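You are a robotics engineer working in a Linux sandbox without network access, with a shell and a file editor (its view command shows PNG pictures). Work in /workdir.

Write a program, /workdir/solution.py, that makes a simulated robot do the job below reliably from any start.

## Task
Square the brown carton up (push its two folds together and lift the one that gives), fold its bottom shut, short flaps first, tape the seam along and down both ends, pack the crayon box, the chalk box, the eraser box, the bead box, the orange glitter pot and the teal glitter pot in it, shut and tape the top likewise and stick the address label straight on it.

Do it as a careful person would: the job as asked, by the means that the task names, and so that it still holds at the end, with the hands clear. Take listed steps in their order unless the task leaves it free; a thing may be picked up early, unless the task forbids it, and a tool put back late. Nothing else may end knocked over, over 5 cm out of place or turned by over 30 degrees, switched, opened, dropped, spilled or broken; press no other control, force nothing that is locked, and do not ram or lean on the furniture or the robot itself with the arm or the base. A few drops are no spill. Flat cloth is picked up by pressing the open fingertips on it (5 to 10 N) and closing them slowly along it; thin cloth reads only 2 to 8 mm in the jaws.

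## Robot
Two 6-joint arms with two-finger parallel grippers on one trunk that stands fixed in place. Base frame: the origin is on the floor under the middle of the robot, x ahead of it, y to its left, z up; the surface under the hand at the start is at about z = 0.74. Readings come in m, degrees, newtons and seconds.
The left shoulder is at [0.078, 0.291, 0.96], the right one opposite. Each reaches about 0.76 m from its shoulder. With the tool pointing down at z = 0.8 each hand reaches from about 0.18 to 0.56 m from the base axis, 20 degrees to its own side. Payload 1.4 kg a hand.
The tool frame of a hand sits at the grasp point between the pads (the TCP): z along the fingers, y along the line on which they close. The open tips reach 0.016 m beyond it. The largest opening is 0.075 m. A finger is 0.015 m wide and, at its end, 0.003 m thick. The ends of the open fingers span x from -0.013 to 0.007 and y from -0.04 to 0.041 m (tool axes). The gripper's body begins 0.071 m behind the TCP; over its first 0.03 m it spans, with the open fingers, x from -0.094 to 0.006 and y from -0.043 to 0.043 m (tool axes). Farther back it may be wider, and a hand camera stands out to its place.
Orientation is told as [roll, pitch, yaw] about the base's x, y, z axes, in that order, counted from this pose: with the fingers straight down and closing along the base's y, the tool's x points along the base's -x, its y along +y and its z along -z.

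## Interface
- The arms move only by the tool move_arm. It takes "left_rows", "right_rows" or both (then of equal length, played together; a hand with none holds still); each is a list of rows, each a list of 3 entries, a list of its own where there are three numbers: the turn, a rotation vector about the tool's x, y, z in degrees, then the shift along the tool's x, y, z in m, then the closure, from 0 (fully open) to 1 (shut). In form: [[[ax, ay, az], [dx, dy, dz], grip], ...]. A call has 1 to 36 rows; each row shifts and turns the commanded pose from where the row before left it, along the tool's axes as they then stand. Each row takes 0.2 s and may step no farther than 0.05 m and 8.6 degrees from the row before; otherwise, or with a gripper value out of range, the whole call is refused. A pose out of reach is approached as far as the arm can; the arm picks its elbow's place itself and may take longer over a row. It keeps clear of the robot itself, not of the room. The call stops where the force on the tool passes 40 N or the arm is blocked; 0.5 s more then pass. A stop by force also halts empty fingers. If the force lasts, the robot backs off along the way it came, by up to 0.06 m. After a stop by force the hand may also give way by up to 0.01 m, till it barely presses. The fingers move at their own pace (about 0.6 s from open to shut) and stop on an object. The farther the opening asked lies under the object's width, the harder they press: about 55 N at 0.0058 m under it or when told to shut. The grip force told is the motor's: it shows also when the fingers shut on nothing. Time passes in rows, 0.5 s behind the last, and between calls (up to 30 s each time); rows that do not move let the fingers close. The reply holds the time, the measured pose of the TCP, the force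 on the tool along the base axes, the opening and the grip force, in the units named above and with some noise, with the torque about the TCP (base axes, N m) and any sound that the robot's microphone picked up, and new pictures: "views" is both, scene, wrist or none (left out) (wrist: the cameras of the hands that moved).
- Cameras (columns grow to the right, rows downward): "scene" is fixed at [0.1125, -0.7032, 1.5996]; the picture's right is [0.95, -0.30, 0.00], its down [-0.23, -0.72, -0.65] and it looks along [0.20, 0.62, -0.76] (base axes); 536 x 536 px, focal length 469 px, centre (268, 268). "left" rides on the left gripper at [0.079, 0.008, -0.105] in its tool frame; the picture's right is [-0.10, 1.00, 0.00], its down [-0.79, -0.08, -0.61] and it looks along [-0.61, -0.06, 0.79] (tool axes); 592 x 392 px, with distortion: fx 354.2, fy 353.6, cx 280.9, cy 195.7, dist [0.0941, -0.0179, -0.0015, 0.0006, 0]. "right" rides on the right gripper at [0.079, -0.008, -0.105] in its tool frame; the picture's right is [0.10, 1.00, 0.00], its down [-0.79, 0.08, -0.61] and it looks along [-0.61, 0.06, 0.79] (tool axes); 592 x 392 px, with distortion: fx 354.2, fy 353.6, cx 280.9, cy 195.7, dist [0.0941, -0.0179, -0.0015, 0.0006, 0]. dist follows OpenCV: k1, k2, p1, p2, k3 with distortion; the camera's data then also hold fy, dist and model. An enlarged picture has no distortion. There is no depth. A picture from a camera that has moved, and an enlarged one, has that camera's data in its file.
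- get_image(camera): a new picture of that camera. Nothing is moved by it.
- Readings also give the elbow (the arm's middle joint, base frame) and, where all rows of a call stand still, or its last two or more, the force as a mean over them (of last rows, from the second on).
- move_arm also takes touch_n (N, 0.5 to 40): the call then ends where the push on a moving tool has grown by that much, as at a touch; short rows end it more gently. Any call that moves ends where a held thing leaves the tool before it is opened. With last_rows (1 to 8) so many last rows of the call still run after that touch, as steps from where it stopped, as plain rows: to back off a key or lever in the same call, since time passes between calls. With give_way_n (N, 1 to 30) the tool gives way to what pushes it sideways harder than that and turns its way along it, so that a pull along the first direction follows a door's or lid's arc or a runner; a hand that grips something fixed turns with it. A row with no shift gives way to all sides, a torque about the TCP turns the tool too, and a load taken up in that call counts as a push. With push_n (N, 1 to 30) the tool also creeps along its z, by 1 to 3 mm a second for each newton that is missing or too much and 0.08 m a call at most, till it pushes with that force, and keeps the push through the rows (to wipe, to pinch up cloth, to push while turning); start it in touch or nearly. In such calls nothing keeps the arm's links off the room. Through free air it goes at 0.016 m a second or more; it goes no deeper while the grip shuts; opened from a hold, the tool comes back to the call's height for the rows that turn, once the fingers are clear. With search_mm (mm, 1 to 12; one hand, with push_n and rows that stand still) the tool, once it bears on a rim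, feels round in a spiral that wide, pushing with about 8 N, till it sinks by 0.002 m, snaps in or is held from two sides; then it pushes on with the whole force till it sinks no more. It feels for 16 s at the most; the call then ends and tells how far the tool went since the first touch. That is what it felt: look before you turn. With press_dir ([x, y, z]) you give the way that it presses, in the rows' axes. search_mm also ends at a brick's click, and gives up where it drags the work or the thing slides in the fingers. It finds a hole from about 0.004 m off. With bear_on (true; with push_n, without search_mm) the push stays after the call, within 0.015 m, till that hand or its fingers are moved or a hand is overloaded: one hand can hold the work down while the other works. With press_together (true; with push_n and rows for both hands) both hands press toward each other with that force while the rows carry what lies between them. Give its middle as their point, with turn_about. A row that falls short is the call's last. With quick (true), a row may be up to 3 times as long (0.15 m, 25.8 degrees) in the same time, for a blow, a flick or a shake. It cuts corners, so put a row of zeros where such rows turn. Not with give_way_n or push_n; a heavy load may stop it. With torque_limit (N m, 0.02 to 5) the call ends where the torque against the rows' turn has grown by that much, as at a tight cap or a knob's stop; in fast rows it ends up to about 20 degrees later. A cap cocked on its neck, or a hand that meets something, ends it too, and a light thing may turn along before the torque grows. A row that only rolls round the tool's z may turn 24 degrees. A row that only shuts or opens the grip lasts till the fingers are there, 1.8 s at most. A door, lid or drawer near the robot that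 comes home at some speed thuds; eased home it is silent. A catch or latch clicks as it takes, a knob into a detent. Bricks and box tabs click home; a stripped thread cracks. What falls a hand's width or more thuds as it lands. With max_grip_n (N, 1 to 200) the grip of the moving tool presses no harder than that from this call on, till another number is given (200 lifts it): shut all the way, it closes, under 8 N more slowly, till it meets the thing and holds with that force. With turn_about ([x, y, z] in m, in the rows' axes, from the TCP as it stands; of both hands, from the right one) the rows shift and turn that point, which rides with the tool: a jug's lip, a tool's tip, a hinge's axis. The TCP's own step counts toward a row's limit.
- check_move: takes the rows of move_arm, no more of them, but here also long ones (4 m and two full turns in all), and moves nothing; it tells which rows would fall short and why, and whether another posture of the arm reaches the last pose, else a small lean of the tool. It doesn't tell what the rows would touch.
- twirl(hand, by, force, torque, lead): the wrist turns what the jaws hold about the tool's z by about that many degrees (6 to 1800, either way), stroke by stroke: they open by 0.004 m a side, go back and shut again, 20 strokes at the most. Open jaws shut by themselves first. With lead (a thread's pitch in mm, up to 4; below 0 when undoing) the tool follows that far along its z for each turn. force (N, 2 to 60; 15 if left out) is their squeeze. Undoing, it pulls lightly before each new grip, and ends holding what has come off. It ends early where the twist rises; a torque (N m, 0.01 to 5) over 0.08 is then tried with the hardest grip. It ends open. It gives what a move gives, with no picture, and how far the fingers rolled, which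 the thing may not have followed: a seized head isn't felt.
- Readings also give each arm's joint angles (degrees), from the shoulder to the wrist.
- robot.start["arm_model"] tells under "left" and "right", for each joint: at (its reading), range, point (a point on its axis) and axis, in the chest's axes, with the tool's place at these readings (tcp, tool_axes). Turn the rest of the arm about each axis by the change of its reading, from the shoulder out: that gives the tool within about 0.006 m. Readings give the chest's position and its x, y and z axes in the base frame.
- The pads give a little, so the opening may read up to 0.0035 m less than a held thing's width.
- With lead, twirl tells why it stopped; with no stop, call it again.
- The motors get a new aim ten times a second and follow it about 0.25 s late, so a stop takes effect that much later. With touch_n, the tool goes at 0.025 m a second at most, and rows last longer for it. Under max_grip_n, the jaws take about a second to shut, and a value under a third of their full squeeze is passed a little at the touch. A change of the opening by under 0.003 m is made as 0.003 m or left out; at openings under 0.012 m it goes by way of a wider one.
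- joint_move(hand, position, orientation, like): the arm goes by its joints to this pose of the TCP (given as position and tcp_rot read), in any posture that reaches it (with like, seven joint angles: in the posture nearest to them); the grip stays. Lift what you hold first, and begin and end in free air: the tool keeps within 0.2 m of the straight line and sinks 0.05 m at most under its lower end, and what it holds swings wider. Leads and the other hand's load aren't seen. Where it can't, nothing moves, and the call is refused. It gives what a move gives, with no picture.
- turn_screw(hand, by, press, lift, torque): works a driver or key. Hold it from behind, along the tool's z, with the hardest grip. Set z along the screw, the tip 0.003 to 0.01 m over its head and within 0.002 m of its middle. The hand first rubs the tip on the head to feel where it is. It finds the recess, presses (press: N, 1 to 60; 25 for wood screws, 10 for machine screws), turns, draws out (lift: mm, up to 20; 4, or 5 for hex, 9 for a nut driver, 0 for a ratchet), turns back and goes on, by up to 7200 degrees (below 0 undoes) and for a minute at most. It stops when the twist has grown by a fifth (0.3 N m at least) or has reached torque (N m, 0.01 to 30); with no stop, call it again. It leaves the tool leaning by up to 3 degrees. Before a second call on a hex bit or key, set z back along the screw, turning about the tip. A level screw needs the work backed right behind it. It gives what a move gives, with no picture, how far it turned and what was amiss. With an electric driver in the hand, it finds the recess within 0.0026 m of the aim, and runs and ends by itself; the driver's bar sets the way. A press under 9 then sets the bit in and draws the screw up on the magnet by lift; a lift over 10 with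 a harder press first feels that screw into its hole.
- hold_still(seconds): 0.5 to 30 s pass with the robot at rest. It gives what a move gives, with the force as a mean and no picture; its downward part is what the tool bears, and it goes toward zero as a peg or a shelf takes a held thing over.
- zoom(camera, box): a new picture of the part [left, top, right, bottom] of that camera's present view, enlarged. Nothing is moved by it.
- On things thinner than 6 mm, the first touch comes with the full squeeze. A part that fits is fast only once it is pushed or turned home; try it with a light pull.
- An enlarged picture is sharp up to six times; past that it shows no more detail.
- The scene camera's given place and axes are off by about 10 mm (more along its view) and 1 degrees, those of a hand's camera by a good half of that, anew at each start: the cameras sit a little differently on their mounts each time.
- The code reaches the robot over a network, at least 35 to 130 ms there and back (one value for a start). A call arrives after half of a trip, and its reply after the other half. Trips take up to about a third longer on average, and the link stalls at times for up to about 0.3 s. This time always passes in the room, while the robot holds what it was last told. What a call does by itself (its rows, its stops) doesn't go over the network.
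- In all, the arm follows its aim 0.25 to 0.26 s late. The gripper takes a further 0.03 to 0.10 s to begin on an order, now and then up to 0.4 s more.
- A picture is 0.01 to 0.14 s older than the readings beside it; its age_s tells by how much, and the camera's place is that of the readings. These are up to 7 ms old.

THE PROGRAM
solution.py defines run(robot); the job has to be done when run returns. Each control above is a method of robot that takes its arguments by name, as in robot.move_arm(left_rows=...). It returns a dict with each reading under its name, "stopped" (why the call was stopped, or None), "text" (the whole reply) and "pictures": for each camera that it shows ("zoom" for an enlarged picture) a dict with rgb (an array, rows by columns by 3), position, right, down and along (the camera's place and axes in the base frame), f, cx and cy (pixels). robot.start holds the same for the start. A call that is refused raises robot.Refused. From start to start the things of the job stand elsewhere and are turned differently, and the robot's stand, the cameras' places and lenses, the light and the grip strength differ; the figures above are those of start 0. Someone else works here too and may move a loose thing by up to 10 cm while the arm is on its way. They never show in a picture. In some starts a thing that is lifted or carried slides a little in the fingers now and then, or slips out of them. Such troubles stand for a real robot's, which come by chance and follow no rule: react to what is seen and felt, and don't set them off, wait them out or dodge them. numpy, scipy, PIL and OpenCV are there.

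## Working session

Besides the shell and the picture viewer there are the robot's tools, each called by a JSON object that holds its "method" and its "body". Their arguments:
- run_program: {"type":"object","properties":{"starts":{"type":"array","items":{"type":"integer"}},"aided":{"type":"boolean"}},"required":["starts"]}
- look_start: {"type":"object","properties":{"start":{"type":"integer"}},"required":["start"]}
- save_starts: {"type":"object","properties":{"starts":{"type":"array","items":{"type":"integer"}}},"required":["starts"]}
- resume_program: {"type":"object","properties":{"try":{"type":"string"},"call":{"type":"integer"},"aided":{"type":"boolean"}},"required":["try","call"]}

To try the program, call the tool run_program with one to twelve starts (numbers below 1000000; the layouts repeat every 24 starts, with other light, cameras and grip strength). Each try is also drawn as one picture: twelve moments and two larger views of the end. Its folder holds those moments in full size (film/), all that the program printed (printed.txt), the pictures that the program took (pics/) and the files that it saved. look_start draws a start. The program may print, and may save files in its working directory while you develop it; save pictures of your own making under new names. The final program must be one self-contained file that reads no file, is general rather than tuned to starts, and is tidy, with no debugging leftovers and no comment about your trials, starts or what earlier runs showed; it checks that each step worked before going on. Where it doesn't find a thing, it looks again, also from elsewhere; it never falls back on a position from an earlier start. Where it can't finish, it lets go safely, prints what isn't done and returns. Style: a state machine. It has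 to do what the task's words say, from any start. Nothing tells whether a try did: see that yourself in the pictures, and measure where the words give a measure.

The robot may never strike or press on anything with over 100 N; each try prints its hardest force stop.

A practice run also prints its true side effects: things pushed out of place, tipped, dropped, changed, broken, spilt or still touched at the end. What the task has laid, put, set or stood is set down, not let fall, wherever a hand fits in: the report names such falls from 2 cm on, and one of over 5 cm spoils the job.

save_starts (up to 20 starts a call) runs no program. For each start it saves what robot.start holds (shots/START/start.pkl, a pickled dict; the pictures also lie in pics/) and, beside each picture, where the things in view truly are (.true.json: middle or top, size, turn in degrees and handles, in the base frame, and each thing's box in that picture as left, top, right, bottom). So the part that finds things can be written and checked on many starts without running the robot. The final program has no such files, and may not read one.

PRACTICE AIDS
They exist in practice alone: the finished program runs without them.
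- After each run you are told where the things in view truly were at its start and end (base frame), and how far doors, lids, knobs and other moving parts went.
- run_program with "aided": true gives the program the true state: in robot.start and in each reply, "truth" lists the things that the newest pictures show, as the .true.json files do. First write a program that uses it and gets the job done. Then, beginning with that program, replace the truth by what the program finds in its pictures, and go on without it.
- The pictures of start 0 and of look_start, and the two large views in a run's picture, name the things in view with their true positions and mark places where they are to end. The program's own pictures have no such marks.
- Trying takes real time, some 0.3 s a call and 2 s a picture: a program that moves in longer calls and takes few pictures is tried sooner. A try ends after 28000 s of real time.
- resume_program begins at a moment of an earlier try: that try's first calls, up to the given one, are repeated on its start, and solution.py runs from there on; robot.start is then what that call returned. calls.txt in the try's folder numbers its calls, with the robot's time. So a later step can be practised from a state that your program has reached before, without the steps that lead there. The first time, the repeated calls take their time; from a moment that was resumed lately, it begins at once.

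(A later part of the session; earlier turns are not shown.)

```bash
cd /workdir && cat dev/devlib.py && cat src/h_job.py
```

```text
# ======== development harness
import base64, pickle, time, traceback, zlib, inspect
np.set_printoptions(precision=3, suppress=True, linewidth=220)
LOG = open('log.txt', 'w')
TROUBLES = []
def log(*a):
    if a and isinstance(a[0], str) and a[0] == 'TROUBLE':
        TROUBLES.append(a); arms('trouble'); snap('trouble', None if 'carton' in SPY.job.body.things else vec(.45, 0, .8), .35)
    print(*a, file=LOG, flush=True)
def where(e):
    return '@' + '>'.join('%s:%d' % (f.name, f.lineno) for f in traceback.extract_tb(e.__traceback__)[1:]) if isinstance(e, Trouble) else traceback.format_exc()
RESUME = None
class Spy:
    def __init__(self, robot, calls=0):
        self._r = robot; self.start = robot.start; self.Refused = robot.Refused; self.calls = calls; self.truth = {}; self.clock = robot.start.get('clock', 0); self.job = None; self.verbose = False; self.last = robot.start
        self.note(robot.start)
    def note(self, r):
        self.clock = r.get('clock', self.clock)
        for t in r.get('truth') or []:
            self.truth[t['name']] = dict(t, call=self.calls)
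        if 'left_position' in r: self.last = r
    def __getattr__(self, name):
        f = getattr(self._r, name)
        def call(**k):
            r = f(**k); self.calls += 1; self.note(r)
            extra = [l for l in r['text'].split('\n') if name not in ('zoom', 'get_image') and not l.startswith(('left_', 'right_', 'chest', 'clock', 'left joints allow', 'right joints allow', 'truth', 'stops so far'))]
            if r['stopped'] or extra: log('  #%d t%.0f %s !!' % (self.calls, self.clock, name), r['stopped'] or '', ' ; '.join(extra)[:300])
            return r
        return call
SPY = None
def arms(tag='', hands=HANDS):
    b = SPY.job.body
    log('#%d t%.0f %s' % (SPY.calls, SPY.clock, tag), ' | '.join('%s %s e%s r%s f%s w%.0f F%.0f L%s' % (h[0], ints(1000 * b.arms[h].tip), ints(1000 * (b.arms[h].tip - b.arms[h].aimed @ TIP)), ints(rotvec(b.arms[h].pose.R @ b.arms[h].aimed.R.T)), ints(b.arms[h].felt), 1000*b.arms[h].width, norm(SPY.last[h+'_wrist_force']), ints(10*b.arms[h].lead[1:4])) for h in hands))
def ints(v):
    return '(' + ','.join('%d' % round(x) for x in v) + ')'
def carton_truth():
    s = ''; T = SPY.truth
    for n, t in sorted(T.items(), key=lambda kv: kv[0].split()[::-1]):
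        if n.startswith('brown carton') and 'now' in t and t['call'] >= SPY.calls - 1:
            w = n.split()[2:]; k = w[1][0]
            if k == 'w' or abs(t['now']) > 4: s += ' %s%s:%.0f' % (dict(back='K', front='F', left='L', right='R')[w[0]], k, t['now'])
    b = T.get('brown carton inside')
    return s + (' in %s %s' % (ints(1000 * vec(*b['top'])), b.get('yaw')) if b and b['call'] >= SPY.calls - 1 else '')
def keep(c, tag='', parts=(), points=()):
    im = np.clip(c.rgb, 0, 255).astype(np.uint8)[..., ::-1].copy()
    for part in parts: cv2.polylines(im, [cv2.convexHull(np.rint(16 * np.clip(c.project(part), -2000, 3000)).astype(np.int32))], True, (255, 0, 255), 1, cv2.LINE_AA, 4)
    cv2.imwrite('s%04d_%s.jpg' % (SPY.calls, str(tag).replace(' ', '_')), im, [1, 88])
def dump(cam, tag, **more):
    d = dict(rgb=cv2.imencode('.jpg', np.clip(cam.rgb, 0, 255).astype(np.uint8), [1, 96])[1], p=cam.pose.p, R=cam.pose.R, f=cam.f, c=cam.c, dist=cam.dist, call=SPY.calls, truth=SPY.truth,
             q={h: (a.q, a.errors, a.width) for h, a in SPY.job.body.arms.items()}, **{k: pack(v) for k, v in more.items()})
    pickle.dump(d, open('d%04d_%s.pkl' % (SPY.calls, str(tag).replace(' ', '_')), 'wb'))
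def true_place(name):
    t = SPY.truth.get({'gun': 'red tape gun', 'feeder': 'address label', 'card': 'leaflet'}.get(name, name))
    if not t or 'yaw' not in t: return None, ''
    P = level(*t['centre'][:2], TABLE, t['yaw'] + (90 if name in ('feeder', 'card') else 0))
    return (P @ level(-.0965, 0, 0, 0) if name == 'card' else P), ('' if t['call'] >= SPY.calls - 2 else ' old') + (' tilt %s' % t['tilt'] if t.get('tilt', 0) > 5 and name != 'card' else '')
def seen(name, fit, cameras, guess=None, doubt=None):
    if name == 'flat':
        return log('   #%d flat' % SPY.calls, ints(1000 * fit.p[:2]), round(fit.yaw, 1))
    q = 'o%.2f c%.2f s%.2f' % fit[1:]; F = fit.found
    if name == 'carton':
        log('   #%d carton' % SPY.calls, *(() if F is None else (ints(1000 * F.pose.p), round(F.pose.yaw), 'th%.0f' % F.corner, ints(F.upper))), q, '|', carton_truth())
        for k, c in enumerate(cameras): keep(c, SPY.job.state + str(k), [] if F is None else panel_corners(F)); dump(c, SPY.job.state + str(k), guess=guess, doubt={a: b for a, b in doubt.items() if a != 'board'}, found=F)
        return
    if name == 'label':
        for c in cameras: keep(c, 'label_fit', [] if F is None else [brick((*-LABEL / 2, 0), (*LABEL / 2, 0), F)]); dump(c, 'label_fit', place=guess, found=F)
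        return log('   #%d label' % SPY.calls, *(() if F is None else (ints(1000 * guess.local(F.p)), round(wrap(F.yaw - guess.yaw), 1))), q)
    T, note = true_place(name); e = ''
    if T is not None and F is not None: e = 'err %s %d%s' % (ints(1000 * (F.p - T.p)[:2]), 0 if 'pot' in name else round(wrap(F.yaw - T.yaw, 180 if name in GOODS else 360)), note)
    log('   #%d %s' % (SPY.calls, name), *(() if F is None else (ints(1000 * F.p[:2]), round(F.yaw))), q, e)
    if SPY.job.state not in ('survey', 'find_carton') or name == 'card':
        for k, c in enumerate(cameras):
            keep(c, '%s%d' % (name, k), [] if F is None else [p for l in layers_at(LOOKS[name], F) for p in l]); dump(c, '%s%d' % (name, k), found=F)
def snap(tag='', at=None, size=.26):
    job = SPY.job; C = job.body.things.get('carton')
    c = job.body.look(C.pose.p + .03 * Z if at is None else at, size); log('   #%d %s' % (SPY.calls, tag), true_pose(), carton_truth()); keep(c, tag); return c
def true_pose():
    F = true_frame(None)
    return '' if F is None else 'T%s %d%s' % (ints(1000 * F.p), round(wrap(heading(F.R[:, 1]) - 90, 180)), '' if abs(F.R[2, 2]) > .998 else ' tilt%d' % round(np.degrees(np.arccos(abs(F.R[2, 2])))))
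SNAPS = False
def dbg(t):
    if not SNAPS: return arms(t)
    b = SPY.job.body; C = b.things.get('carton'); c = b.look(C.pose.p + .03 * Z, .26); keep(c, t); F = true_frame(None)
    if F is not None and abs(F.R[2, 2]) > .9: G = level(*F.p, wrap(heading(F.R[:, 1]) - 90 + 38, 180) - 38)
    else: G = BASE
    log('#%d %s' % (SPY.calls, t), ' | '.join('%s %s e%s r%.0f f%s w%.0f' % (h[0], ints(1000 * G.local(a.tip)), ints(1000 * (a.tip - a.aimed @ TIP) @ G.R), norm(rotvec(a.pose.R @ a.aimed.R.T)), ints(a.felt @ G.R), 1000 * a.width) for h, a in b.arms.items() if norm(a.aimed.p - b.parks[h].p) > .03), true_pose(), carton_truth())
def fitlog(tag, guess, **doubt):
    c = SPY.job.body.look(guess.pose.p + .03 * Z, .26); f = locate_carton([c], guess, **{**dict(spread=.015, turn=8, shear=10, bend=(8, 15, 8, 8)), **doubt}); F = f.found
    log('   #%d %s' % (SPY.calls, tag), ints(1000 * F.pose.p), round(F.pose.yaw), 'th%.0f' % F.corner, ints(F.upper), 'o%.2f c%.2f s%.2f' % f[1:], '|', carton_truth()); keep(c, tag, panel_corners(F)); return F
def tape_views(job, C):
    body = job.body; dump(body.look(C.pose.p + .04 * Z, .15), 'tape_top', carton=C)
    for h, x in (('left', -1), ('right', 1)):
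        c = body.view(h, C.pose @ vec(x * .11, 0, .02), .22, C.pose.R @ vec(x, 0, .5)); keep(c, 'tape_' + h); dump(c, 'tape_' + h, carton=C); body.park(h)
def inside_view(job):
    C = job.carton
    for n in GOODS:
        t = SPY.truth.get(n)
        if t and PACK[n] not in job.todo and t['call'] >= SPY.calls - 1: log('      ', n, ints(1000 * C.pose.local(t['centre'])), round(wrap(t['yaw'] - C.pose.yaw, 180)), t.get('tilt'))
    if not set(PACK.values()) & set(job.todo):
        c = job.body.view('left', C.pose.p, .3); keep(c, 'inside'); dump(c, 'inside', carton=C)
def label_view(job, A, tag):
    F = A.label if tag == 'taken' else A.place if tag == 'laid' else label_place(job.carton)
    c = job.body.look(F.p, .15); keep(c, 'label_' + tag); dump(c, 'label_' + tag, place=F, hold=A.hold); t = SPY.truth.get('address label')
    if t and t['call'] == SPY.calls: log('    label', tag, ints(1000 * F.local(vec(*t['centre']))), 'yaw %.1f' % wrap(t['yaw'] + 90 - F.yaw, 180), 'tilt', t['tilt'])
def pack(o):
    if isinstance(o, tuple) and hasattr(o, '_fields'): return ('__nt__', type(o).__name__, [pack(v) for v in o])
    if isinstance(o, dict): return {k: pack(v) for k, v in o.items()}
    if isinstance(o, list): return [pack(v) for v in o]
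    if isinstance(o, tuple): return ('__t__', [pack(v) for v in o])
    if hasattr(o, '__dict__') and type(o).__name__ in globals(): return ('__o__', type(o).__name__, pack({k: v for k, v in o.__dict__.items() if k not in ('robot', 'left', 'right') and not (k == 'body' and type(o).__name__ != 'Job')}))
    return o
def checkpoint():
    job = SPY.job; job.body.scene.rgb = np.zeros(job.body.scene.rgb.shape, np.uint8)
    open('ck_%04d_%s.pkl' % (SPY.calls, job.state), 'wb').write(zlib.compress(pickle.dumps((SPY.calls, pack(job), SPY.truth))))
    log('== %s #%d t%.0f wall %.0f' % (job.state, SPY.calls, SPY.clock, time.time() - T0))
def unpack_state(o):
    if isinstance(o, dict): return {k: unpack_state(v) for k, v in o.items()}
    if isinstance(o, list): return [unpack_state(v) for v in o]
    if isinstance(o, tuple):
        if o[0] == '__nt__': return globals()[o[1]](*unpack_state(o[2]))
        if o[0] == '__t__': return tuple(unpack_state(o[1]))
        x = object.__new__(globals()[o[1]]); x.__dict__.update(unpack_state(o[2])); return x
    return o
def begin(robot):
    global SPY, T0
    T0 = time.time()
    if RESUME:
        import os; clock = robot.start.get('clock')
        if clock is None: log('no clock', os.getcwd(), list(robot.start), robot.start['text'][:200]); m = re.search(r'clock: ([\d.]+)', robot.start['text']); clock = float(m.group(1)) if m else 0
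        calls, packed, truth = pickle.loads(zlib.decompress(base64.b64decode(RESUME[min(RESUME, key=lambda t: abs(t - clock))])))
        SPY = Spy(robot, calls); job = unpack_state(packed); body = job.eyes.body = job.body; body.robot = SPY; body.heard = ''; SPY.truth = {**truth, **SPY.truth}
        body.left, body.right = body.arms['left'], body.arms['right']; job.visits = Counter(job.visits)
        for a in body.arms.values(): a.astray = getattr(a, 'astray', False)
        if not hasattr(body, 'parks'): body.parks = {h: body.parking(h) for h in HANDS}
        if not hasattr(job, 'labelling'): job.labelling = None
        if job.labelling: job.labelling.body = body
        for n, pl in job.eyes.places.items():
            if n == 'feeder': body.things[n] = outline_of(n, pl)
        if 'left_position' in robot.start: body.read(robot.start)
    else:
        SPY = Spy(robot); job = Job(SPY)
    SPY.job = job
    return job
def drive(job, until=(), troubles=2):
    n0 = len(TROUBLES)
    seq = Counter()
    while job.state and job.state not in until and len(TROUBLES) - n0 <= troubles:
        key = (job.state, len(job.todo)); seq[key] += 1
        if seq[key] > dict(make_room=9, place_flat=6, turn=7, pack=8, crease=6, centre=7, stand_up=6).get(job.state, 4): print('loop', key); break
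        checkpoint(); job.step()
    checkpoint()
def run(robot):
    job = begin(robot)
    try:
        experiment(job, job.body)
    except Exception:
        log(traceback.format_exc()); print('failed:', traceback.format_exc()[-120:])
    log('end #%d t%.0f wall %.0f' % (SPY.calls, SPY.clock, time.time() - T0), job.todo); print('state', job.state, 'todo', len(job.todo))
def true_frame(guess):
    """The carton's true frame (z toward the bottom flaps) from the newest picture's truth."""
    T = {n[13:]: t for n, t in SPY.truth.items() if n.startswith('brown carton') and t['call'] == SPY.calls and 'centre' in t}
    walls = {'front': (-SHORT / 2 * Y, Y, .0465), 'back': (SHORT / 2 * Y, -Y, .0465), 'left': (-LONG / 2 * X, X, .0425), 'right': (LONG / 2 * X, -X, .0425)}
    a, b = [], []
    for n, t in T.items():
        w = n.split() or ['front', 'wall']; c, inw, h = walls[w[0]]
        if w[1] != 'wall': c = c + (-1 if w[1] == 'top' else 1) * Z * (h + .0375 * cos(t['now'])) + inw * .0375 * sin(t['now'])
        a.append(c); b.append(t['centre'])
    if len(a) < 3: return None
    a, b = np.array(a), np.array(b); R, _ = Rotation.align_vectors(b - b.mean(0), a - a.mean(0)); R = R.as_matrix()
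    return Pose(b.mean(0) - R @ a.mean(0), R)


# ---------------------------------------------------------------- laying out the work

def work_spot(card, on_table):
    """The carton as it is to stand: in easy reach, well on the table and clear of the card."""
    def cost(carton):
        return abs(carton.pose.p[0] - .47) + 10 * (max(.11 - on_table(carton.pose.p), 0) + max(.04 - gap(carton.hull, [card]), 0))

    return min((standing(x, -.05 - .5 * max(x - .47, 0), -37) for x in np.arange(.43, .531, .005)), key=cost)


def work_zones(carton, beside=.14):
    """What must be free round the carton, for the hands and for the gun."""
    ground = level(*carton.pose.p[:2], TABLE, carton.pose.yaw)
    return [block(ground, (-.2, -.14, 0), (.15, beside, .06)), block(ground, (-.2, -.04, 0), (.22, .04, .06))]


def squaring_room(body, flat, work):
    squaring = Squaring(body, flat)
    return min(squaring.room, StandingUp(body, "left", LEFT, squaring.lying(60), work._replace(corner=60)).room)


def squaring_spot(body, flat, work):
    """The place nearest to the flat carton where it can be squared and stood up."""
    places = [level(x, y, TABLE, yaw) for x in (.43, .45, .47, .49) for y in (0, .04, .08, .12) for yaw in (-100, -90, -80)]
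    places = [place for place in places if gap(moved(FLAT, place), [body.things["card"]]) > .015]
    places.sort(key=lambda place: norm(place.p - flat.p) + .002 * abs(wrap(place.yaw - flat.yaw)))
    rooms = []
    for place in [flat] + places:
        rooms.append(squaring_room(body, place, work))
        if rooms[-1] > (8 if place is flat else 11):
            break
    log("  squaring rooms", ints(rooms))
    return ([flat] + places)[int(np.argmax(rooms))]


# ---------------------------------------------------------------- the job

ANY_CARD = block(BASE, (.6, -.45, .7), (1.2, .4, 1.04))
SQUARE, LABEL_ON, GUN_BACK = "square the carton up", "stick the label on", "put the tape gun back"
SHUT_END = {end: f"fold the {end} shut and tape it" for end in ("bottom", "top")}
PACK = {name: f"pack the {name}" for name in GOODS}


class Job:
    """The state machine. Each state does one step, checks it and names the next state.

    After trouble the hands let go and draw back, and the state begins again with a new look."""

    TRIES = {"make_room": 16, "place_flat": 14, "square": 8, "stand_up": 10, "true_up": 6, "crease": 8, "centre": 12, "turn": 10, "pack": 12,
             "label": 8}
    AFTER_TROUBLE = {"square": "stand_up", "true_up": "stand_up", "fold": "review", "tape": "review", "check_tape": "review",
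                     "lean": "review", "pack": "centre"}
< truncated lines 226-314 >
...dy, self.flat, sightings, [Sighting(None, camera, edges)]); log("calibrated", {h: len(s) for h, s in sightings.items()}, np.round(misfits, 1), self.flat.p, self.flat.yaw)
        return "survey"

    def survey(self):
        body, eyes = self.body, self.eyes
        body.table = TABLE_MIDDLE
        missing = eyes.seek("card", "gun", "feeder", *GOODS)
        if missing:
            raise Trouble("not to be seen: " + ", ".join(missing))
        self.work = work_spot(body.things["card"], eyes.on_table)
        self.flat = eyes.flat(self.flat)
        self.flat_goal = squaring_spot(body, self.flat, self.work); log("  work", self.work.pose.p, "flat", self.flat.p, round(self.flat.yaw), "->", self.flat_goal.p, round(self.flat_goal.yaw))
        return "shift_gun"

    def zones(self, beside=.14):
        """What must be kept free for the steps to come."""
        zones = work_zones(self.work, beside)
        if SQUARE in self.todo:
            zones += [moved(FLAT, frame) for frame in sliding_way(self.flat, self.flat_goal, FLAT, self.body.things["card"])]
            zones.append(block(self.flat_goal, (-.265, -.09, 0), (.225, .11, .06)))
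        return zones

    def fetch_gun(self, grip=None):
        """Take the gun up in this grip, or in the plain one that reaches it."""
        body, eyes = self.body, self.eyes
        for _ in range(4):
            gun = eyes.places["gun"] if "gun" in body.things else eyes.find("gun")
            chosen = grip or plain_grip(body, gun)
            over_gun(body, gun, chosen)
            if eyes.confirm("gun", "right") and take_gun(body, eyes.places["gun"], chosen):
                return chosen
            body.right.carry()
        raise Trouble("the tape gun could not be taken")

    def lay_gun(self, place):
        lay_gun(self.body, place)
        self.eyes.note("gun", place)
        if not self.eyes.confirm("gun", "right"):
            raise Trouble("the tape gun does not lie where it was put")

    def shift_gun(self):
        """Lay the gun out of the way, and turned so that it can be taken for taping."""
        body, eyes = self.body, self.eyes
        self.gun_grip = self.fetch_gun()
        self.gun_rest = eyes.places["gun"]
        if self.gun_home is None:
            self.gun_home = eyes.places["gun"]
            self.todo.append(GUN_BACK)
        self.gun_rest = gun_rest(body, self.gun_grip, self.zones() + body.surroundings, eyes.on_table)
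        self.lay_gun(self.gun_rest)
        body.park("right")
        return "make_room"

    def take(self, name, to_pack):
        """Look at one of the goods closely and take it up; tell whether the jaws hold it."""
        body, eyes = self.body, self.eyes
        body.travel("left", body.lookout("left", eyes.places[name].p, .2), 0)
        if not eyes.confirm(name, "left"):
            return False
        place = eyes.places[name]
        grip, room = best_grip(body, name, place, to_pack)
        if room < 4:
            if not to_pack:
                eyes.note(name, draw_in(body, name, place))
            return False
        over_good(body, name, place, grip)
        if eyes.gone(name, "left"):
            return False
        self.in_hand = name
        if not pick(body, name, place, grip):
            raise Trouble(f"the {name} is not held")
        return True

    def put_aside(self):
        body, good = self.body, GOODS[self.in_hand]
        spots = grid((.27, .18), (.6, .56), .02, TABLE).reshape(-1, 3)
        gaps = np.min([distance_to(zone, spots) for zone in self.zones(.17)] + [self.eyes.on_table(spots)], 0)
        place = set_aside(body, self.in_hand, spots[gaps > good.size[0] / 2 + .025, :2])
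        self.eyes.note(self.in_hand, place)

    def make_room(self):
        """Move the goods that lie in the way of the work."""
        for name in GOODS:
            if name not in self.body.things:
                self.eyes.find(name)
            if gap(self.body.things[name], self.zones(.17)) < .008:
                if self.take(name, False):
                    self.put_aside()
                return "make_room"
        self.body.park("left")
        return "place_flat"

    # -------------------------------------------------------------- opening the carton

    def place_flat(self):
        body = self.body
        self.flat = self.eyes.flat(self.flat)
        if near(self.flat, self.flat_goal, .01, 4) or squaring_room(body, self.flat, self.work) > 8:
            return "square"
        way = sliding_way(self.flat, self.flat_goal, FLAT, body.things["card"])
        self.flat = slide(body, way, FLAT, FLAT_PRESSES)
        body.things["carton"] = moved(FLAT, self.flat)
        body.park(*HANDS)
        return "place_flat"

    def square(self):
        body = self.body
        squaring = Squaring(body, self.flat)
        width, force = ((.012, 18), (.015, 21), (.009, 21))[(self.visits["square"] - 1) % 3]
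        self.outcomes = [squaring.lying(60), squaring.lying(35, -.16), squaring.lying(4, -.18)]
        squaring.reach(width)
        if not near(self.eyes.flat(self.flat), self.flat, .006, 2) or not squaring.pop(force):
            return "place_flat"
        body.things["carton"] = self.outcomes[0]
        squaring.open(); dbg("opened")
        return "stand_up"

    def stand_up(self):
        body = self.body
        body.park("right")
        tube = self.see_carton(*self.outcomes, spread=.025, shear=14)
        if not 15 < tube.corner < 165:
            return "place_flat"
        if tube.pose.R[2, 2] < .5:
            self.carton = self.work._replace(corner=tube.corner)
            self.outcomes = [self.carton, tube, *toppled(self.carton)]
            max((StandingUp(body, hand, LEFT, tube, self.carton) for hand in HANDS), key=lambda plan: min(plan.room, 3)).stand()
        return "true_up"

    def true_up(self):
        """Bring the tube to its spot and square it, with the far flap leaned in as a brace."""
        carton = self.see_carton(spread=.02, turn=10, shear=12)
        lean_far_flap(self.body, carton, truing_shapes(carton, self.work)); dbg("trued")
        self.carton = self.work.folded([FAR], 25)
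        self.body.park("left")
        return "crease"

    def crease(self):
        body, carton = self.body, self.see_carton(shear=10, bend=(6, 15, 6, 6))
        if carton.upper[FAR] < 10 or abs(carton.corner - 90) > 16 or not near(carton.pose, self.work.pose, .03, 10):
            return "true_up"
        if carton.upper[FAR] > 42 and abs(carton.corner - 90) < 9:
            self.done(SQUARE)
            return "centre"
        crease_far_flap(body, carton); dbg("creased")
        self.carton = body.things["carton"] = carton.folded([FAR], 60)._replace(corner=90.0)
        body.park("right")
        return "crease"

    # -------------------------------------------------------------- shutting and taping an end

    def fold(self):
        folding = Folding(self.body, self.eyes, self.carton._replace(corner=90.0))
        if self.carton.upper[LEFT] < 30:
            folding.short_flaps()
        folding.left_flap()
        self.carton = folding.right_flap()
        return "tape"

    def see_flaps(self):
        """See from all sides how the upper flaps stand; tell whether they are shut."""
        self.carton = self.carton._replace(upper=(70.0, 70.0, 25.0, 45.0))
        carton = self.see_carton(views=3, spread=.025, turn=10, shear=4, bend=(25,) * 4)
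        if min(carton.upper[RIGHT:]) > 78:
            self.carton = carton._replace(upper=SHUT)
        return self.carton.upper == SHUT

    def review(self):
        return "check_tape" if self.see_flaps() else "centre"

    def tape(self):
        body = self.body
        if not body.left.force.any():
            self.carton = hold_shut(body, self.eyes, self.carton)
        self.fetch_gun(REVERSED)
        carton = self.see_carton(spread=.008, turn=3, bend=(0, 0, 15, 15))
        if min(carton.upper) < 78:
            raise Trouble("the flaps are not shut")
        carton = self.carton = carton._replace(upper=SHUT)
        taping = Taping(body, carton)
        taping.begin(); dbg("begun")
        taping.hold_down(carton); dbg("held")
        taping.finish(); dbg("cut")
        self.lay_gun(self.gun_rest)
        body.move(left=[FREE, body.left.aimed.shifted(.04 * Z)])
        body.park(*HANDS)
        return "check_tape"

    def check_tape(self):
        if self.eyes.tape_missing(self.see_carton(bend=(0,) * 4)):
            self.see_flaps()
            return "centre"
        end = self.end
        self.done(SHUT_END[end])
        return "turn" if end == "bottom" else "label"

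    def turn(self):
        """Tip the carton from its open flaps onto its end, and from there stand it on its bottom."""
        body = self.body
        carton = self.carton = self.eyes.posture(self.carton)
        if carton.pose.R[2, 2] < .5:
            self.carton = standing(*self.work.pose.p[:2], self.work.pose.yaw, lower=SHUT)
            StandingUp(body, "right", FAR, carton, self.carton).stand()
        elif carton.lower == SHUT:
            if not near(carton.pose, self.work.pose, .01, 3.5):
                self.slide_carton(self.work.pose)
            return "centre"
        elif near(carton.pose, self.work.pose, .03, 12):
            self.carton = postures(carton)[1]
            tip_over(body, carton)
        else:
            self.slide_carton(self.work.pose)
        body.park(*HANDS)
        return "turn"

    def slide_carton(self, goal):
        """Slide the carton toward a place, or turn it on the spot if it is mainly turned from it."""
        body, carton = self.body, self.carton
        turn = wrap(goal.yaw - carton.pose.yaw)
        turning = norm((goal.p - carton.pose.p)[:2]) < min(.018, .003 * abs(turn))
        goal = level(*(carton.pose if turning else goal).p[:2], carton.pose.p[2], goal.yaw)
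        shape = moved(carton.hull, carton.pose.inverse())
        way = sliding_way(carton.pose, goal, shape, body.things["card"])
        pose = slide(body, way, shape, couples(np.sign(turn)) if turning else CARTON_CLAMPS)
        self.carton = body.things["carton"] = carton._replace(pose=pose)
        self.see_carton(bend=(6 * (carton.upper != SHUT),) * 4)

    def centre(self):
        if not near(self.carton.pose, self.work.pose, .018, 5.5):
            self.slide_carton(self.work.pose)
            return "centre"
        if self.end == "top" and set(PACK.values()) & set(self.todo):
            return "pack"
        if self.carton.upper == SHUT:
            return "tape"
        return "lean" if self.carton.upper[FAR] < 10 else "fold"

    def pack(self):
        body, eyes = self.body, self.eyes
        body.park("right")
        name = next(name for name, step in PACK.items() if step in self.todo)
        if name not in body.things and eyes.seek(name):
            if not eyes.in_carton(name, self.carton):
                raise Trouble(f"the {name} is not to be seen")
            self.done(PACK[name])
            return "centre"
        to_pack = best_grip(body, name, eyes.places[name], True)[1] > 6
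        if not self.take(name, to_pack):
            return "pack"
        if not to_pack:
            self.put_aside()
            return "pack"
        put_in(body, self.carton, name)
        if eyes.in_carton(name, self.carton) or eyes.seek(name):
            self.done(PACK[name])
        self.see_carton(spread=.006, turn=3); inside_view(self)
        return "centre"

    def lean(self):
        self.body.park("left")
        lean_far_flap(self.body, self.carton)
        self.carton = self.carton.folded([FAR], 25)
        self.body.park("right")
        self.see_carton(bend=(6, 15, 6, 6))
        return "centre"

    # -------------------------------------------------------------- the label, and clearing up

    def label(self):
        body, eyes = self.body, self.eyes
        if self.labelling and self.labelling.taken:
            return "stick_label"
        self.see_carton(bend=(0,) * 4)
        body.travel("right", body.lookout("right", eyes.places["feeder"].shifted(.075 * Z).p, .25))
        if not eyes.confirm("feeder", "right"):
            return "label"
        elsewhere = labelling_spots(body.things["card"], eyes.on_table) if self.visits["label"] < 4 else []
        labelling = Labelling(body, eyes.places["feeder"].shifted(.075 * Z), self.carton, elsewhere)
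        if labelling.carton is not self.carton:
            self.slide_carton(labelling.carton.pose)
            body.park("left")
            return "label"
        self.labelling = labelling
        labelling.take(); label_view(self, self.labelling, "taken")
        return "stick_label"

    def stick_label(self):
        labelling = self.labelling
        if not labelling.taken:
            return "smooth_label"
        labelling.bring(); label_view(self, labelling, "laid")
        for _ in range(3):
            laid = self.eyes.label(labelling.place, LAYING[2])
            if laid is None:
                self.labelling = None
                return "label"
            if laid.contrast < 1.3 or near(laid.found, labelling.place, .02, 4) or not labelling.correct(laid.found):
                break
        labelling.stick()
        return "smooth_label"

    def see_label(self):
        """The label on the lid, and whether it lies straight and in its place."""
        before = self.labelling.carton.pose
        place = self.see_carton(bend=(0,) * 4).pose @ before.inverse() @ self.labelling.place
        label = self.eyes.label(place)
        if label is None:
            raise Trouble("the label is not on the lid")
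        return label.found, near(label.found, place, .03, 10)

    def smooth_label(self):
        label, _ = self.see_label()
        smooth(self.body, self.carton, label)
        self.body.park(*HANDS)
        _, straight = self.see_label(); label_view(self, self.labelling, "smoothed")
        if straight:
            self.done(LABEL_ON)
        return "return_gun"

    def return_gun(self):
        body, carton = self.body, self.see_carton(bend=(0,) * 4)

        def in_the_way(shift):
            hull = Block(carton.hull.pose.shifted(shift), carton.hull.half)
            room = min(1000 * gun_room(self.gun_home, [hull]), grip_rooms(body, [self.gun_home], [self.gun_grip], [hull])[0] + 4)
            return room < (22 if shift.any() else 10) - 15 * (grip_rooms(body, [self.gun_home], [self.gun_grip])[0] < 18)

        shift = next(y * Y for y in np.arange(0, .3, .01) if y > .28 or not in_the_way(y * Y))
        if shift.any():
            self.slide_carton(carton.pose.shifted(shift))
            return "return_gun"
        self.fetch_gun(self.gun_grip)
        self.lay_gun(self.gun_home)
        body.park(*HANDS)
        self.done(GUN_BACK)
        return None


def run(robot):
    job = Job(robot)
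    while job.state:
        job.step()
    print("Not done: " + "; ".join(job.todo) if job.todo else "The carton is packed, taped and labelled.")
```

```bash
cd /workdir && cat src/a_head.py src/b_arm.py
```

```text
"""Erect, tape, pack, close and label a carton with two soft arms.

The job is a state machine (class Job). The arms first calibrate themselves on the flat carton.
Lengths are in metres, angles in degrees, places in the robot's base frame.
"""
import re
from collections import Counter, namedtuple
from contextlib import suppress

import cv2
import numpy as np
from scipy import ndimage
from scipy.optimize import least_squares
from scipy.spatial.transform import Rotation, Slerp

X, Y, Z = np.eye(3)
HANDS = ("left", "right")
SIDE = {"left": 1.0, "right": -1.0}
TABLE = 0.74


class Trouble(Exception):
    """A step did not work and could not be put right."""


# ---------------------------------------------------------------- geometry

def vec(*numbers):
    return np.array(numbers, float)


def norm(v):
    return float(np.linalg.norm(v))


def unit(v):
    return np.asarray(v, float) / (np.linalg.norm(v, axis=-1, keepdims=True) + 1e-12)


def dot(a, b):
    return (a * b).sum(-1)


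def sin(degrees):
    return np.sin(np.radians(degrees))


def cos(degrees):
    return np.cos(np.radians(degrees))


def angle_of(x, y):
    return np.degrees(np.arctan2(y, x))


def heading(v):
    return float(angle_of(v[0], v[1]))


def wrap(angle, period=360.0):
    return (angle + period / 2) % period - period / 2


def rot(axis, degrees):
    x, y, z = unit(axis)
    cross = np.array([[0, -z, y], [z, 0, -x], [-y, x, 0]])
    return np.eye(3) + sin(degrees) * cross + (1 - cos(degrees)) * cross @ cross


def rotvec(R):
    return np.degrees(Rotation.from_matrix(R).as_rotvec())


def from_rotvec(v):
    return rot(v, norm(v))


def axes(z, x=None, y=None):
    """Right-handed axes from the z axis and a hint for one of the others."""
    z = unit(z)
    y = unit(np.cross(z, x)) if x is not None else unit(np.asarray(y, float) - np.dot(y, z) * z)
    return np.column_stack([np.cross(y, z), y, z])


class Pose(namedtuple("Pose", "p R")):
    """A place and a turn. `a @ b` chains poses, `a @ points` maps points out of the frame."""

    def __matmul__(self, other):
        if isinstance(other, Pose):
            return Pose(self.p + self.R @ other.p, self.R @ other.R)
        return self.p + np.asarray(other, float) @ self.R.T

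    def inverse(self):
        return Pose(-self.R.T @ self.p, self.R.T)

    def local(self, points):
        return (np.asarray(points, float) - self.p) @ self.R

    def shifted(self, by):
        return Pose(self.p + by, self.R)

    def turned(self, R, about):
        return Pose(about + R @ (self.p - about), R @ self.R)

    def toward(self, other, part):
        turn = from_rotvec(part * rotvec(self.R.T @ other.R))
        return Pose(self.p + part * (other.p - self.p), self.R @ turn)

    @property
    def yaw(self):
        return heading(self.R[:, 0])


def stack(poses):
    return Pose(np.array([pose.p for pose in poses]), np.array([pose.R for pose in poses]))


def level(x, y, z, yaw):
    return Pose(vec(x, y, z), rot(Z, yaw))


Block = namedtuple("Block", "pose half")


def block(frame, low, high):
    """The box between two corners of a frame."""
    low, high = np.asarray(low, float), np.asarray(high, float)
    return Block(Pose(frame @ ((low + high) / 2), frame.R), np.abs(high - low) / 2)


def moved(box, frame):
    return Block(frame @ box.pose, box.half)


def distance_to(box, points):
    beyond = np.abs(box.pose.local(points)) - box.half
    return np.linalg.norm(np.maximum(beyond, 0), axis=-1) + np.minimum(beyond.max(-1), 0)


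def corners_of(box):
    return box.pose @ (vec(*[(x, y, z) for x in (-1, 1) for y in (-1, 1) for z in (-1, 1)]) * box.half)


def gap(box, others):
    """The least distance between the corners of one box and the others, or theirs and it."""
    return min(distance_to(a, corners_of(b)).min() for other in others for a, b in ((box, other), (other, box)))


def near(frame, other, distance, turn):
    return norm((frame.p - other.p)[:2]) < distance and abs(wrap(frame.yaw - other.yaw)) < turn


def inside(corners, points):
    """How far points lie inside a convex outline."""
    sides = unit(np.roll(corners, -1, 0) - corners)
    return dot(points[..., None, :2] - corners, sides[:, ::-1] * vec(-1, 1)).min(-1)


BASE = level(0, 0, 0, 0)


# ---------------------------------------------------------------- the arms

DOWN = np.diag([-1.0, 1.0, -1.0])
TIP = vec(-0.003, 0, 0.016)
WIDEST = 0.075
LIMITS = vec((-148, 173), (-88, 118), (2, 175), (-88, 88), (2, 178), (-118, 118))
FRICTION = vec(0.25, 1.05, 0.9, 1.05, 0.95, 0.9)
WIND_UP = 0.075
STIFFNESS = np.radians(vec(80, 80, 80, 10, 10, 10))

# An arm's errors: joint zeros, shift and tilt of its foot, sag of four joints under their load,
# shift and tilt of its camera. The usual values, and how far they may lie from them.
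USUAL_ERRORS = vec(0, 0, .3, 1.2, .8, 0, .006, 0, 0, 0, -.8, 0, .06, .04, .45, .9, 0, 0, 0, 0, 0, 0)
ERROR_SPREAD = vec(.3, .8, .6, 1.5, 1.5, 6, .006, .005, .005, .5, .6, .3, .06, .08, .2, .4,
                   .005, .005, .005, .45, .45, .45)

# Balls that cover the hand, in the tool's axes: x, y, z, radius.
FINGER_BALLS = vec((-.003, .002, .008, .008), (-.002, .004, -.008, .008), (-.017, .004, -.009, .008),
                   (-.005, .008, -.026, .011), (-.029, .007, -.028, .011), (-.008, .012, -.05, .014),
                   (-.042, .011, -.045, .013), (-.063, .011, -.055, .012), (-.082, .011, -.061, .011))
LINKS, TIP_BALLS, HAND_BALLS = 9, [9, 10, 11, 18, 19, 20], range(9, 41)
ELBOW_ROOM = .018
PALM_BALLS = vec(*[(x, y, -.086, .017) for x in (-.009, -.044, -.079) for y in (-.031, 0, .031)],
                 (-.044, 0, -.125, .036), (-.082, 0, -.118, .018), (.018, 0, -.122, .011),
                 (.046, 0, -.12, .011), (.082, 0, -.116, .021))


def chain(hand, q):
    """Tool places, tool axes, points along the links and joint loads for rows of joint angles."""
    s = SIDE[hand]
    q = np.atleast_2d(q)[:, :, None]
    out = cos(q[:, 0]) * X - s * sin(q[:, 0]) * Y
    across = np.cross(Z, out)

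    def pitched(angle):
        return cos(angle) * out - sin(angle) * Z, sin(angle) * out + cos(angle) * Z

    shoulder = vec(.06, .3 * s, .96) + .02 * out
    elbow = shoulder + .264 * pitched(q[:, 1])[1]
    ahead, above = pitched(q[:, 1] + q[:, 2] - 90)
    wrist = elbow + .245 * ahead + .06 * above
    link, up = pitched(q[:, 1] + q[:, 2] + q[:, 3] - 90)
    knuckle = wrist + .074 * link
    swing, roll = s * (q[:, 4] - 90), -s * q[:, 5]
    z = cos(swing) * link + sin(swing) * across
    side = cos(swing) * across - sin(swing) * link
    x = sin(roll) * side - cos(roll) * up
    p = knuckle + .1663 * z + .044 * x
    masses = [(1, 1.47, (shoulder + elbow) / 2), (2, .98, (elbow + wrist) / 2),
              (3, .47, .3 * wrist + .7 * knuckle), (4, 1.0, knuckle + .052 * z)]
    joints = [(1, shoulder, across), (2, elbow, across), (3, wrist, across), (4, knuckle, s * up)]
    loads = [sum((np.cross(middle - at, -9.81 * mass * Z) * axis).sum(1)
                 for link_number, mass, middle in masses if link_number >= number)
             for number, at, axis in joints]
    links = [shoulder, elbow, elbow + .06 * above, wrist, knuckle, knuckle + .055 * up]
    return p, np.stack([x, np.cross(z, x), z], -1), np.stack(links, 1), np.stack(loads, 1)


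def joint_angles(hand, pose):
    """The joint angles (elbow up) of one or many tool poses; beyond reach the elbow leaves its range."""
    s = SIDE[hand]
    x, z = pose.R[..., 0], pose.R[..., 2]
    knuckle = pose.p - .1663 * z - .044 * x - vec(.06, .3 * s, .96)
    out = unit(knuckle * vec(1, 1, 0))
    across = np.cross(Z, out)
    link = unit(z - dot(z, across)[..., None] * across)
    wrist = knuckle - .074 * link - .02 * out
    upper, fore = .264, np.hypot(.245, .06)
    span = (dot(wrist, wrist) - upper ** 2 - fore ** 2) / (2 * upper * fore)
    bend = np.degrees(np.arccos(np.clip(span, -1, 1)))
    q2 = angle_of(wrist[..., 2], dot(wrist, out)) - angle_of(upper + fore * cos(bend), fore * sin(bend))
    q3 = bend + angle_of(.245, .06) - 100 * np.maximum(span - 1, 0)
    q4 = wrap(angle_of(dot(link, out), -link[..., 2]) - q2 - q3 + 90)
    q5 = 90 + s * angle_of(dot(z, link), dot(z, across))
    under = np.cross(across, link)
    q6 = -s * angle_of(dot(under, x), dot(np.cross(under, x), z))
    return np.stack([-s * angle_of(out[..., 0], out[..., 1]), q2, q3, q4, q5, q6], -1)


def levers(hand, q, point):
    """Joint torques (rows) for a newton along each base axis (columns) at a point of the tool."""
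    p, R, _, _ = chain(hand, (q[..., None, :] + .01 * np.vstack([np.zeros(6), np.eye(6)])).reshape(-1, 6))
    places = (p + R @ point).reshape(*q.shape[:-1], 7, 3)
    return (places[..., 1:, :] - places[..., :1, :]) / np.radians(.01)


def room_in_joints(q):
    """Degrees left to the nearest joint stop, to a straight or folded elbow or to a locked wrist."""
    q = np.asarray(q)
    stops = np.minimum(q - LIMITS[:, 0], LIMITS[:, 1] - q).min(-1)
    return np.min([stops, (q[..., 2] - 24) / 2, 162 - q[..., 2], 78 - np.abs(q[..., 4] - 90)], 0)


def foot_error(hand, errors):
    foot, tilt = vec(.06, .3 * SIDE[hand], .919), from_rotvec(errors[9:12])
    return Pose(foot - tilt @ foot + errors[6:9], tilt)


def joint_errors(hand, q, errors):
    return errors[:6] + np.pad(errors[12:16] * chain(hand, q)[3], ((0, 0), (1, 1)))


def true_chain(hand, q, errors):
    """Where the tool and the links really are at these motor angles."""
    p, R, links, _ = chain(hand, q + joint_errors(hand, q, errors))
    foot = foot_error(hand, errors)
    return foot @ p, foot.R @ R, foot @ links


def read_pose(reply, hand):
    turn = Rotation.from_euler("xyz", reply[hand + "_tcp_rot"], degrees=True).as_matrix()
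    return Pose(np.array(reply[hand + "_position"], float), turn @ DOWN)


def pointing(toward, tilt, roll=0.0):
    """Tool axes: straight down, then tilted so that the fingers point toward a heading, then rolled."""
    return rot(Z, toward) @ rot(Y, -tilt) @ DOWN @ rot(Z, roll)


def tip_at(point, R):
    """The tool pose that puts the middle between the fingertips at a point."""
    return Pose(np.asarray(point, float) - R @ TIP, R)


def drawn_back(pose, distance):
    return pose.shifted(-distance * pose.R[:, 2])


def closure(width):
    return float(np.clip(1 - width / WIDEST, 0, 1))


class Arm:
    """One arm: its calibration, its last readings and what it was last told."""

    def __init__(self, hand, reply):
        self.hand, self.foot = hand, vec(.06, .3 * SIDE[hand], .919)
        self.errors = USUAL_ERRORS.copy()
        self.sent = read_pose(reply, hand)
        self.aim = joint_angles(hand, self.sent)
        self.lead = self.bias = np.zeros(6)
        self.force = np.zeros(3)
        self.carry()
        self.read(reply)
        self.astray = True
        self.grip = closure(self.width)
        picture = reply["pictures"][hand]
        self.mount = self.sent.inverse() @ Camera(picture).pose

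    def read(self, reply):
        self.q = joint_angles(self.hand, read_pose(reply, self.hand))
        self.width, self.joints = reply[self.hand + "_gripper_width"], list(reply[self.hand + "_joint angles"])

    def carry(self, held=None, balls=np.zeros((0, 4)), weight=0.0, weight_at=np.zeros(3)):
        """Note what the hand holds: its frame in the tool's axes, balls that cover it and its weight."""
        frame = BASE if held is None else held
        self.held, self.load = held, np.c_[frame @ balls[:, :3], balls[:, 3]]
        self.weight, self.weight_at, self.presses_at = weight, frame @ weight_at, TIP

    @property
    def pinching(self):
        return self.grip == 1 and self.width > .0012

    def pose_at(self, q):
        p, R, _ = true_chain(self.hand, q, self.errors)
        return Pose(p[0], R[0])

    @property
    def strain(self):
        """How far each motor is behind its command."""
        return self.aim + self.lead + self.bias - self.q

    def bias_for(self, q, force):
        """How far beyond these angles the soft motors must be sent to bear the load and press."""
        if not self.weight and not force.any():
            return np.zeros(6)
        return (levers(self.hand, q, self.presses_at) @ force
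                + levers(self.hand, q, self.weight_at)[..., 2] * self.weight) / STIFFNESS

    def force_for(self, deflection):
        """The force at the pressing point that best explains so much give in the motors."""
        per_newton = levers(self.hand, self.q, self.presses_at) / STIFFNESS[:, None]
        return np.linalg.lstsq(per_newton / FRICTION[:, None], deflection / FRICTION, rcond=None)[0]

    @property
    def felt(self):
        """The force with which the hand presses."""
        return self.force_for(self.strain - self.bias_for(self.q, np.zeros(3)))

    @property
    def wanting(self):
        """The further force that would bring the hand to its aim."""
        return self.force_for(self.aim - self.q + WIND_UP * self.strain)

    @property
    def pose(self):
        return self.pose_at(self.q - WIND_UP * self.strain)

    @property
    def aimed(self):
        return self.pose_at(self.aim)

    @property
    def tip(self):
        return self.pose @ TIP

    @property
    def lag(self):
        return self.tip - self.aimed @ TIP

    def angles(self, pose):
        """The motor angles that really bring the tool to a pose, or to each of a stack of poses."""
        foot = foot_error(self.hand, self.errors).inverse()
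        q = joint_angles(self.hand, Pose(foot @ pose.p, foot.R @ pose.R))
        return q - joint_errors(self.hand, q.reshape(-1, 6), self.errors).reshape(q.shape)

    def room(self, *poses):
        return float(room_in_joints(self.angles(stack(poses))).min())

    def in_joints(self, rows):
        """Rows of (pose, grip, force) with motor angles for the poses. The arm stops short of poses just beyond its reach."""
        q, reached, least = self.aim, self.aimed, min(-3, room_in_joints(self.aim) - 1)
        for pose, grip, force in rows:
            if self.room(pose) > least:
                q, reached = self.angles(pose), pose
            elif norm(pose.p - reached.p) > .03:
                raise Trouble(f"the {self.hand} arm cannot reach")
            yield q, grip, force

    def balls(self, q, width=None):
        """Middles (rows by balls by 3) and radii of balls that cover the arm and its load."""
        p, R, links = true_chain(self.hand, q, self.errors)
        finger = FINGER_BALLS + vec(0, (self.width if width is None else width) / 2, 0, 0)
        tool = np.vstack([finger, finger * vec(1, -1, 1, 1), PALM_BALLS, self.load])
        spots = [(0, 1, .5, .05), (0, 1, .8, .05), (1, 2, .3, .06), (2, 3, .25, .04), (2, 3, .5, .04),
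                 (2, 3, .75, .04), (2, 3, 1, .045), (3, 4, 1, .038), (4, 5, 1, .04)]
        along = np.stack([links[:, a] + part * (links[:, b] - links[:, a]) for a, b, part, _ in spots], 1)
        middles = np.concatenate([along, p[:, None] + np.einsum("nij,kj->nki", R, tool[:, :3])], 1)
        return middles, np.r_[[spot[3] for spot in spots], tool[:, 3]]

    def claim(self, q, middles, radii, force):
        """The arm's balls as the other arm must shun them. The robot also guards the links where they are told to be."""
        radii = radii + ELBOW_ROOM * (np.arange(len(radii)) < 6)
        if not force.any():
            return middles, radii
        told = self.balls(q + self.bias_for(q, force))[0]
        return np.concatenate([middles, told[:, :LINKS]], 1), np.r_[radii, radii[:LINKS]]
```

```bash
cd /workdir && sed -i 's/dict(make_room=9, place_flat=6, turn=7, pack=8, crease=6, centre=7, stand_up=6)/dict(make_room=9, place_flat=6, turn=7, pack=8, crease=6, centre=7, stand_up=6, label=7)/' dev/devlib.py && bash dev/b.sh dev/y1.py && python3 -c "import ast;ast.parse(open('solution.py').read())" && sed -n 55,150p src/h_job.py
```

```text
    def __init__(self, robot):
        self.body = Body(robot)
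        self.eyes = Eyes(self.body)
        self.state, self.visits = "find_carton", Counter()
        self.todo = [SQUARE, SHUT_END["bottom"], *PACK.values(), SHUT_END["top"], LABEL_ON]
        self.flat = self.flat_goal = self.outcomes = self.carton = self.work = None
        self.gun_home = self.gun_rest = self.gun_grip = self.in_hand = self.labelling = None

    def step(self):
        self.visits[self.state] += 1
        if self.visits[self.state] > self.TRIES.get(self.state, 5):
            print(f"{self.state}: giving up")
            self.state = "return_gun" if GUN_BACK in self.todo and self.state != "return_gun" else None
            return
        try:
            self.state = getattr(self, self.state)()
        except Exception as trouble:
            print(f"{self.state}: {trouble}"); log("TROUBLE", self.state, trouble, where(trouble))
            self.state = self.AFTER_TROUBLE.get(self.state, self.state)
            self.recover()

    def recover(self):
        for _ in range(3):
            try:
                return self.let_go()
            except Exception as trouble:
                print(f"letting go: {trouble}"); log("TROUBLE", "let_go", trouble, where(trouble))

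    def let_go(self):
        """Put down what is held, stop pressing, and draw the hands back."""
        body = self.body
        if "gun" not in body.things and self.gun_rest is not None and holds_gun(body):
            self.lay_gun(self.gun_rest)
        if body.left.held is not None and body.left.width > .02:
            self.put_aside()
        for hand, arm in body.arms.items():
            arm.carry()
            body.move(**{hand: [FREE] + [closure(arm.width + .02)] * 3 * arm.pinching}, max_grip_n=200)
        for hand in HANDS:
            body.leave(hand)
        body.park(*HANDS)

    def done(self, step):
        if step in self.todo:
            self.todo.remove(step)
            self.visits.clear()

    @property
    def end(self):
        """The end of the carton that is being shut."""
        return "bottom" if SHUT_END["bottom"] in self.todo else "top"

    def see_carton(self, *guesses, **doubt):
        guesses, doubt["board"] = guesses or [self.carton], LABELLED_BOARD if self.labelling else BOARD
        carton = self.eyes.carton(guesses, **doubt) or self.eyes.carton(guesses, **{**doubt, "spread": .05, "turn": 20})
        if carton is None:
            raise Trouble("the carton is not as expected")
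        self.carton = carton
        return carton

    # -------------------------------------------------------------- getting ready

    def find_carton(self):
        body = self.body
        body.move(left=0.0, right=0.0)
        body.things["card"] = ANY_CARD
        self.flat = self.eyes.flat()
        self.eyes.seek("card")
        return "calibrate"

    def calibrate(self):
        body, sightings = self.body, {}
        for hand, arm in body.arms.items():
            sightings[hand] = []
            for pose in calibration_poses(body, hand, self.flat, 11):
                body.travel(hand, pose)
                body.wait(.5)
                camera = body.picture(hand)
                edges = aligned_on_flat(camera, self.flat)
                if edges is not None:
                    sightings[hand].append(Sighting(arm.q - WIND_UP * arm.strain, camera, edges))
            body.park(hand)
        before, self.flat = self.flat, self.eyes.flat(self.flat)
        camera = body.look(self.flat.p, .28)
        edges = aligned_on_flat(camera, self.flat)
        if not near(before, self.flat, .005, 1.5) or edges is None or min(map(len, sightings.values())) < 6:
            return "calibrate"
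        self.flat, misfits = calibrate(body, self.flat, sightings, [Sighting(None, camera, edges)]); log("calibrated", {h: len(s) for h, s in sightings.items()}, np.round(misfits, 1), self.flat.p, self.flat.yaw)
        return "survey"

    def survey(self):
        body, eyes = self.body, self.eyes
        body.table = TABLE_MIDDLE
        missing = eyes.seek("card", "gun", "feeder", *GOODS)
        if missing:
```

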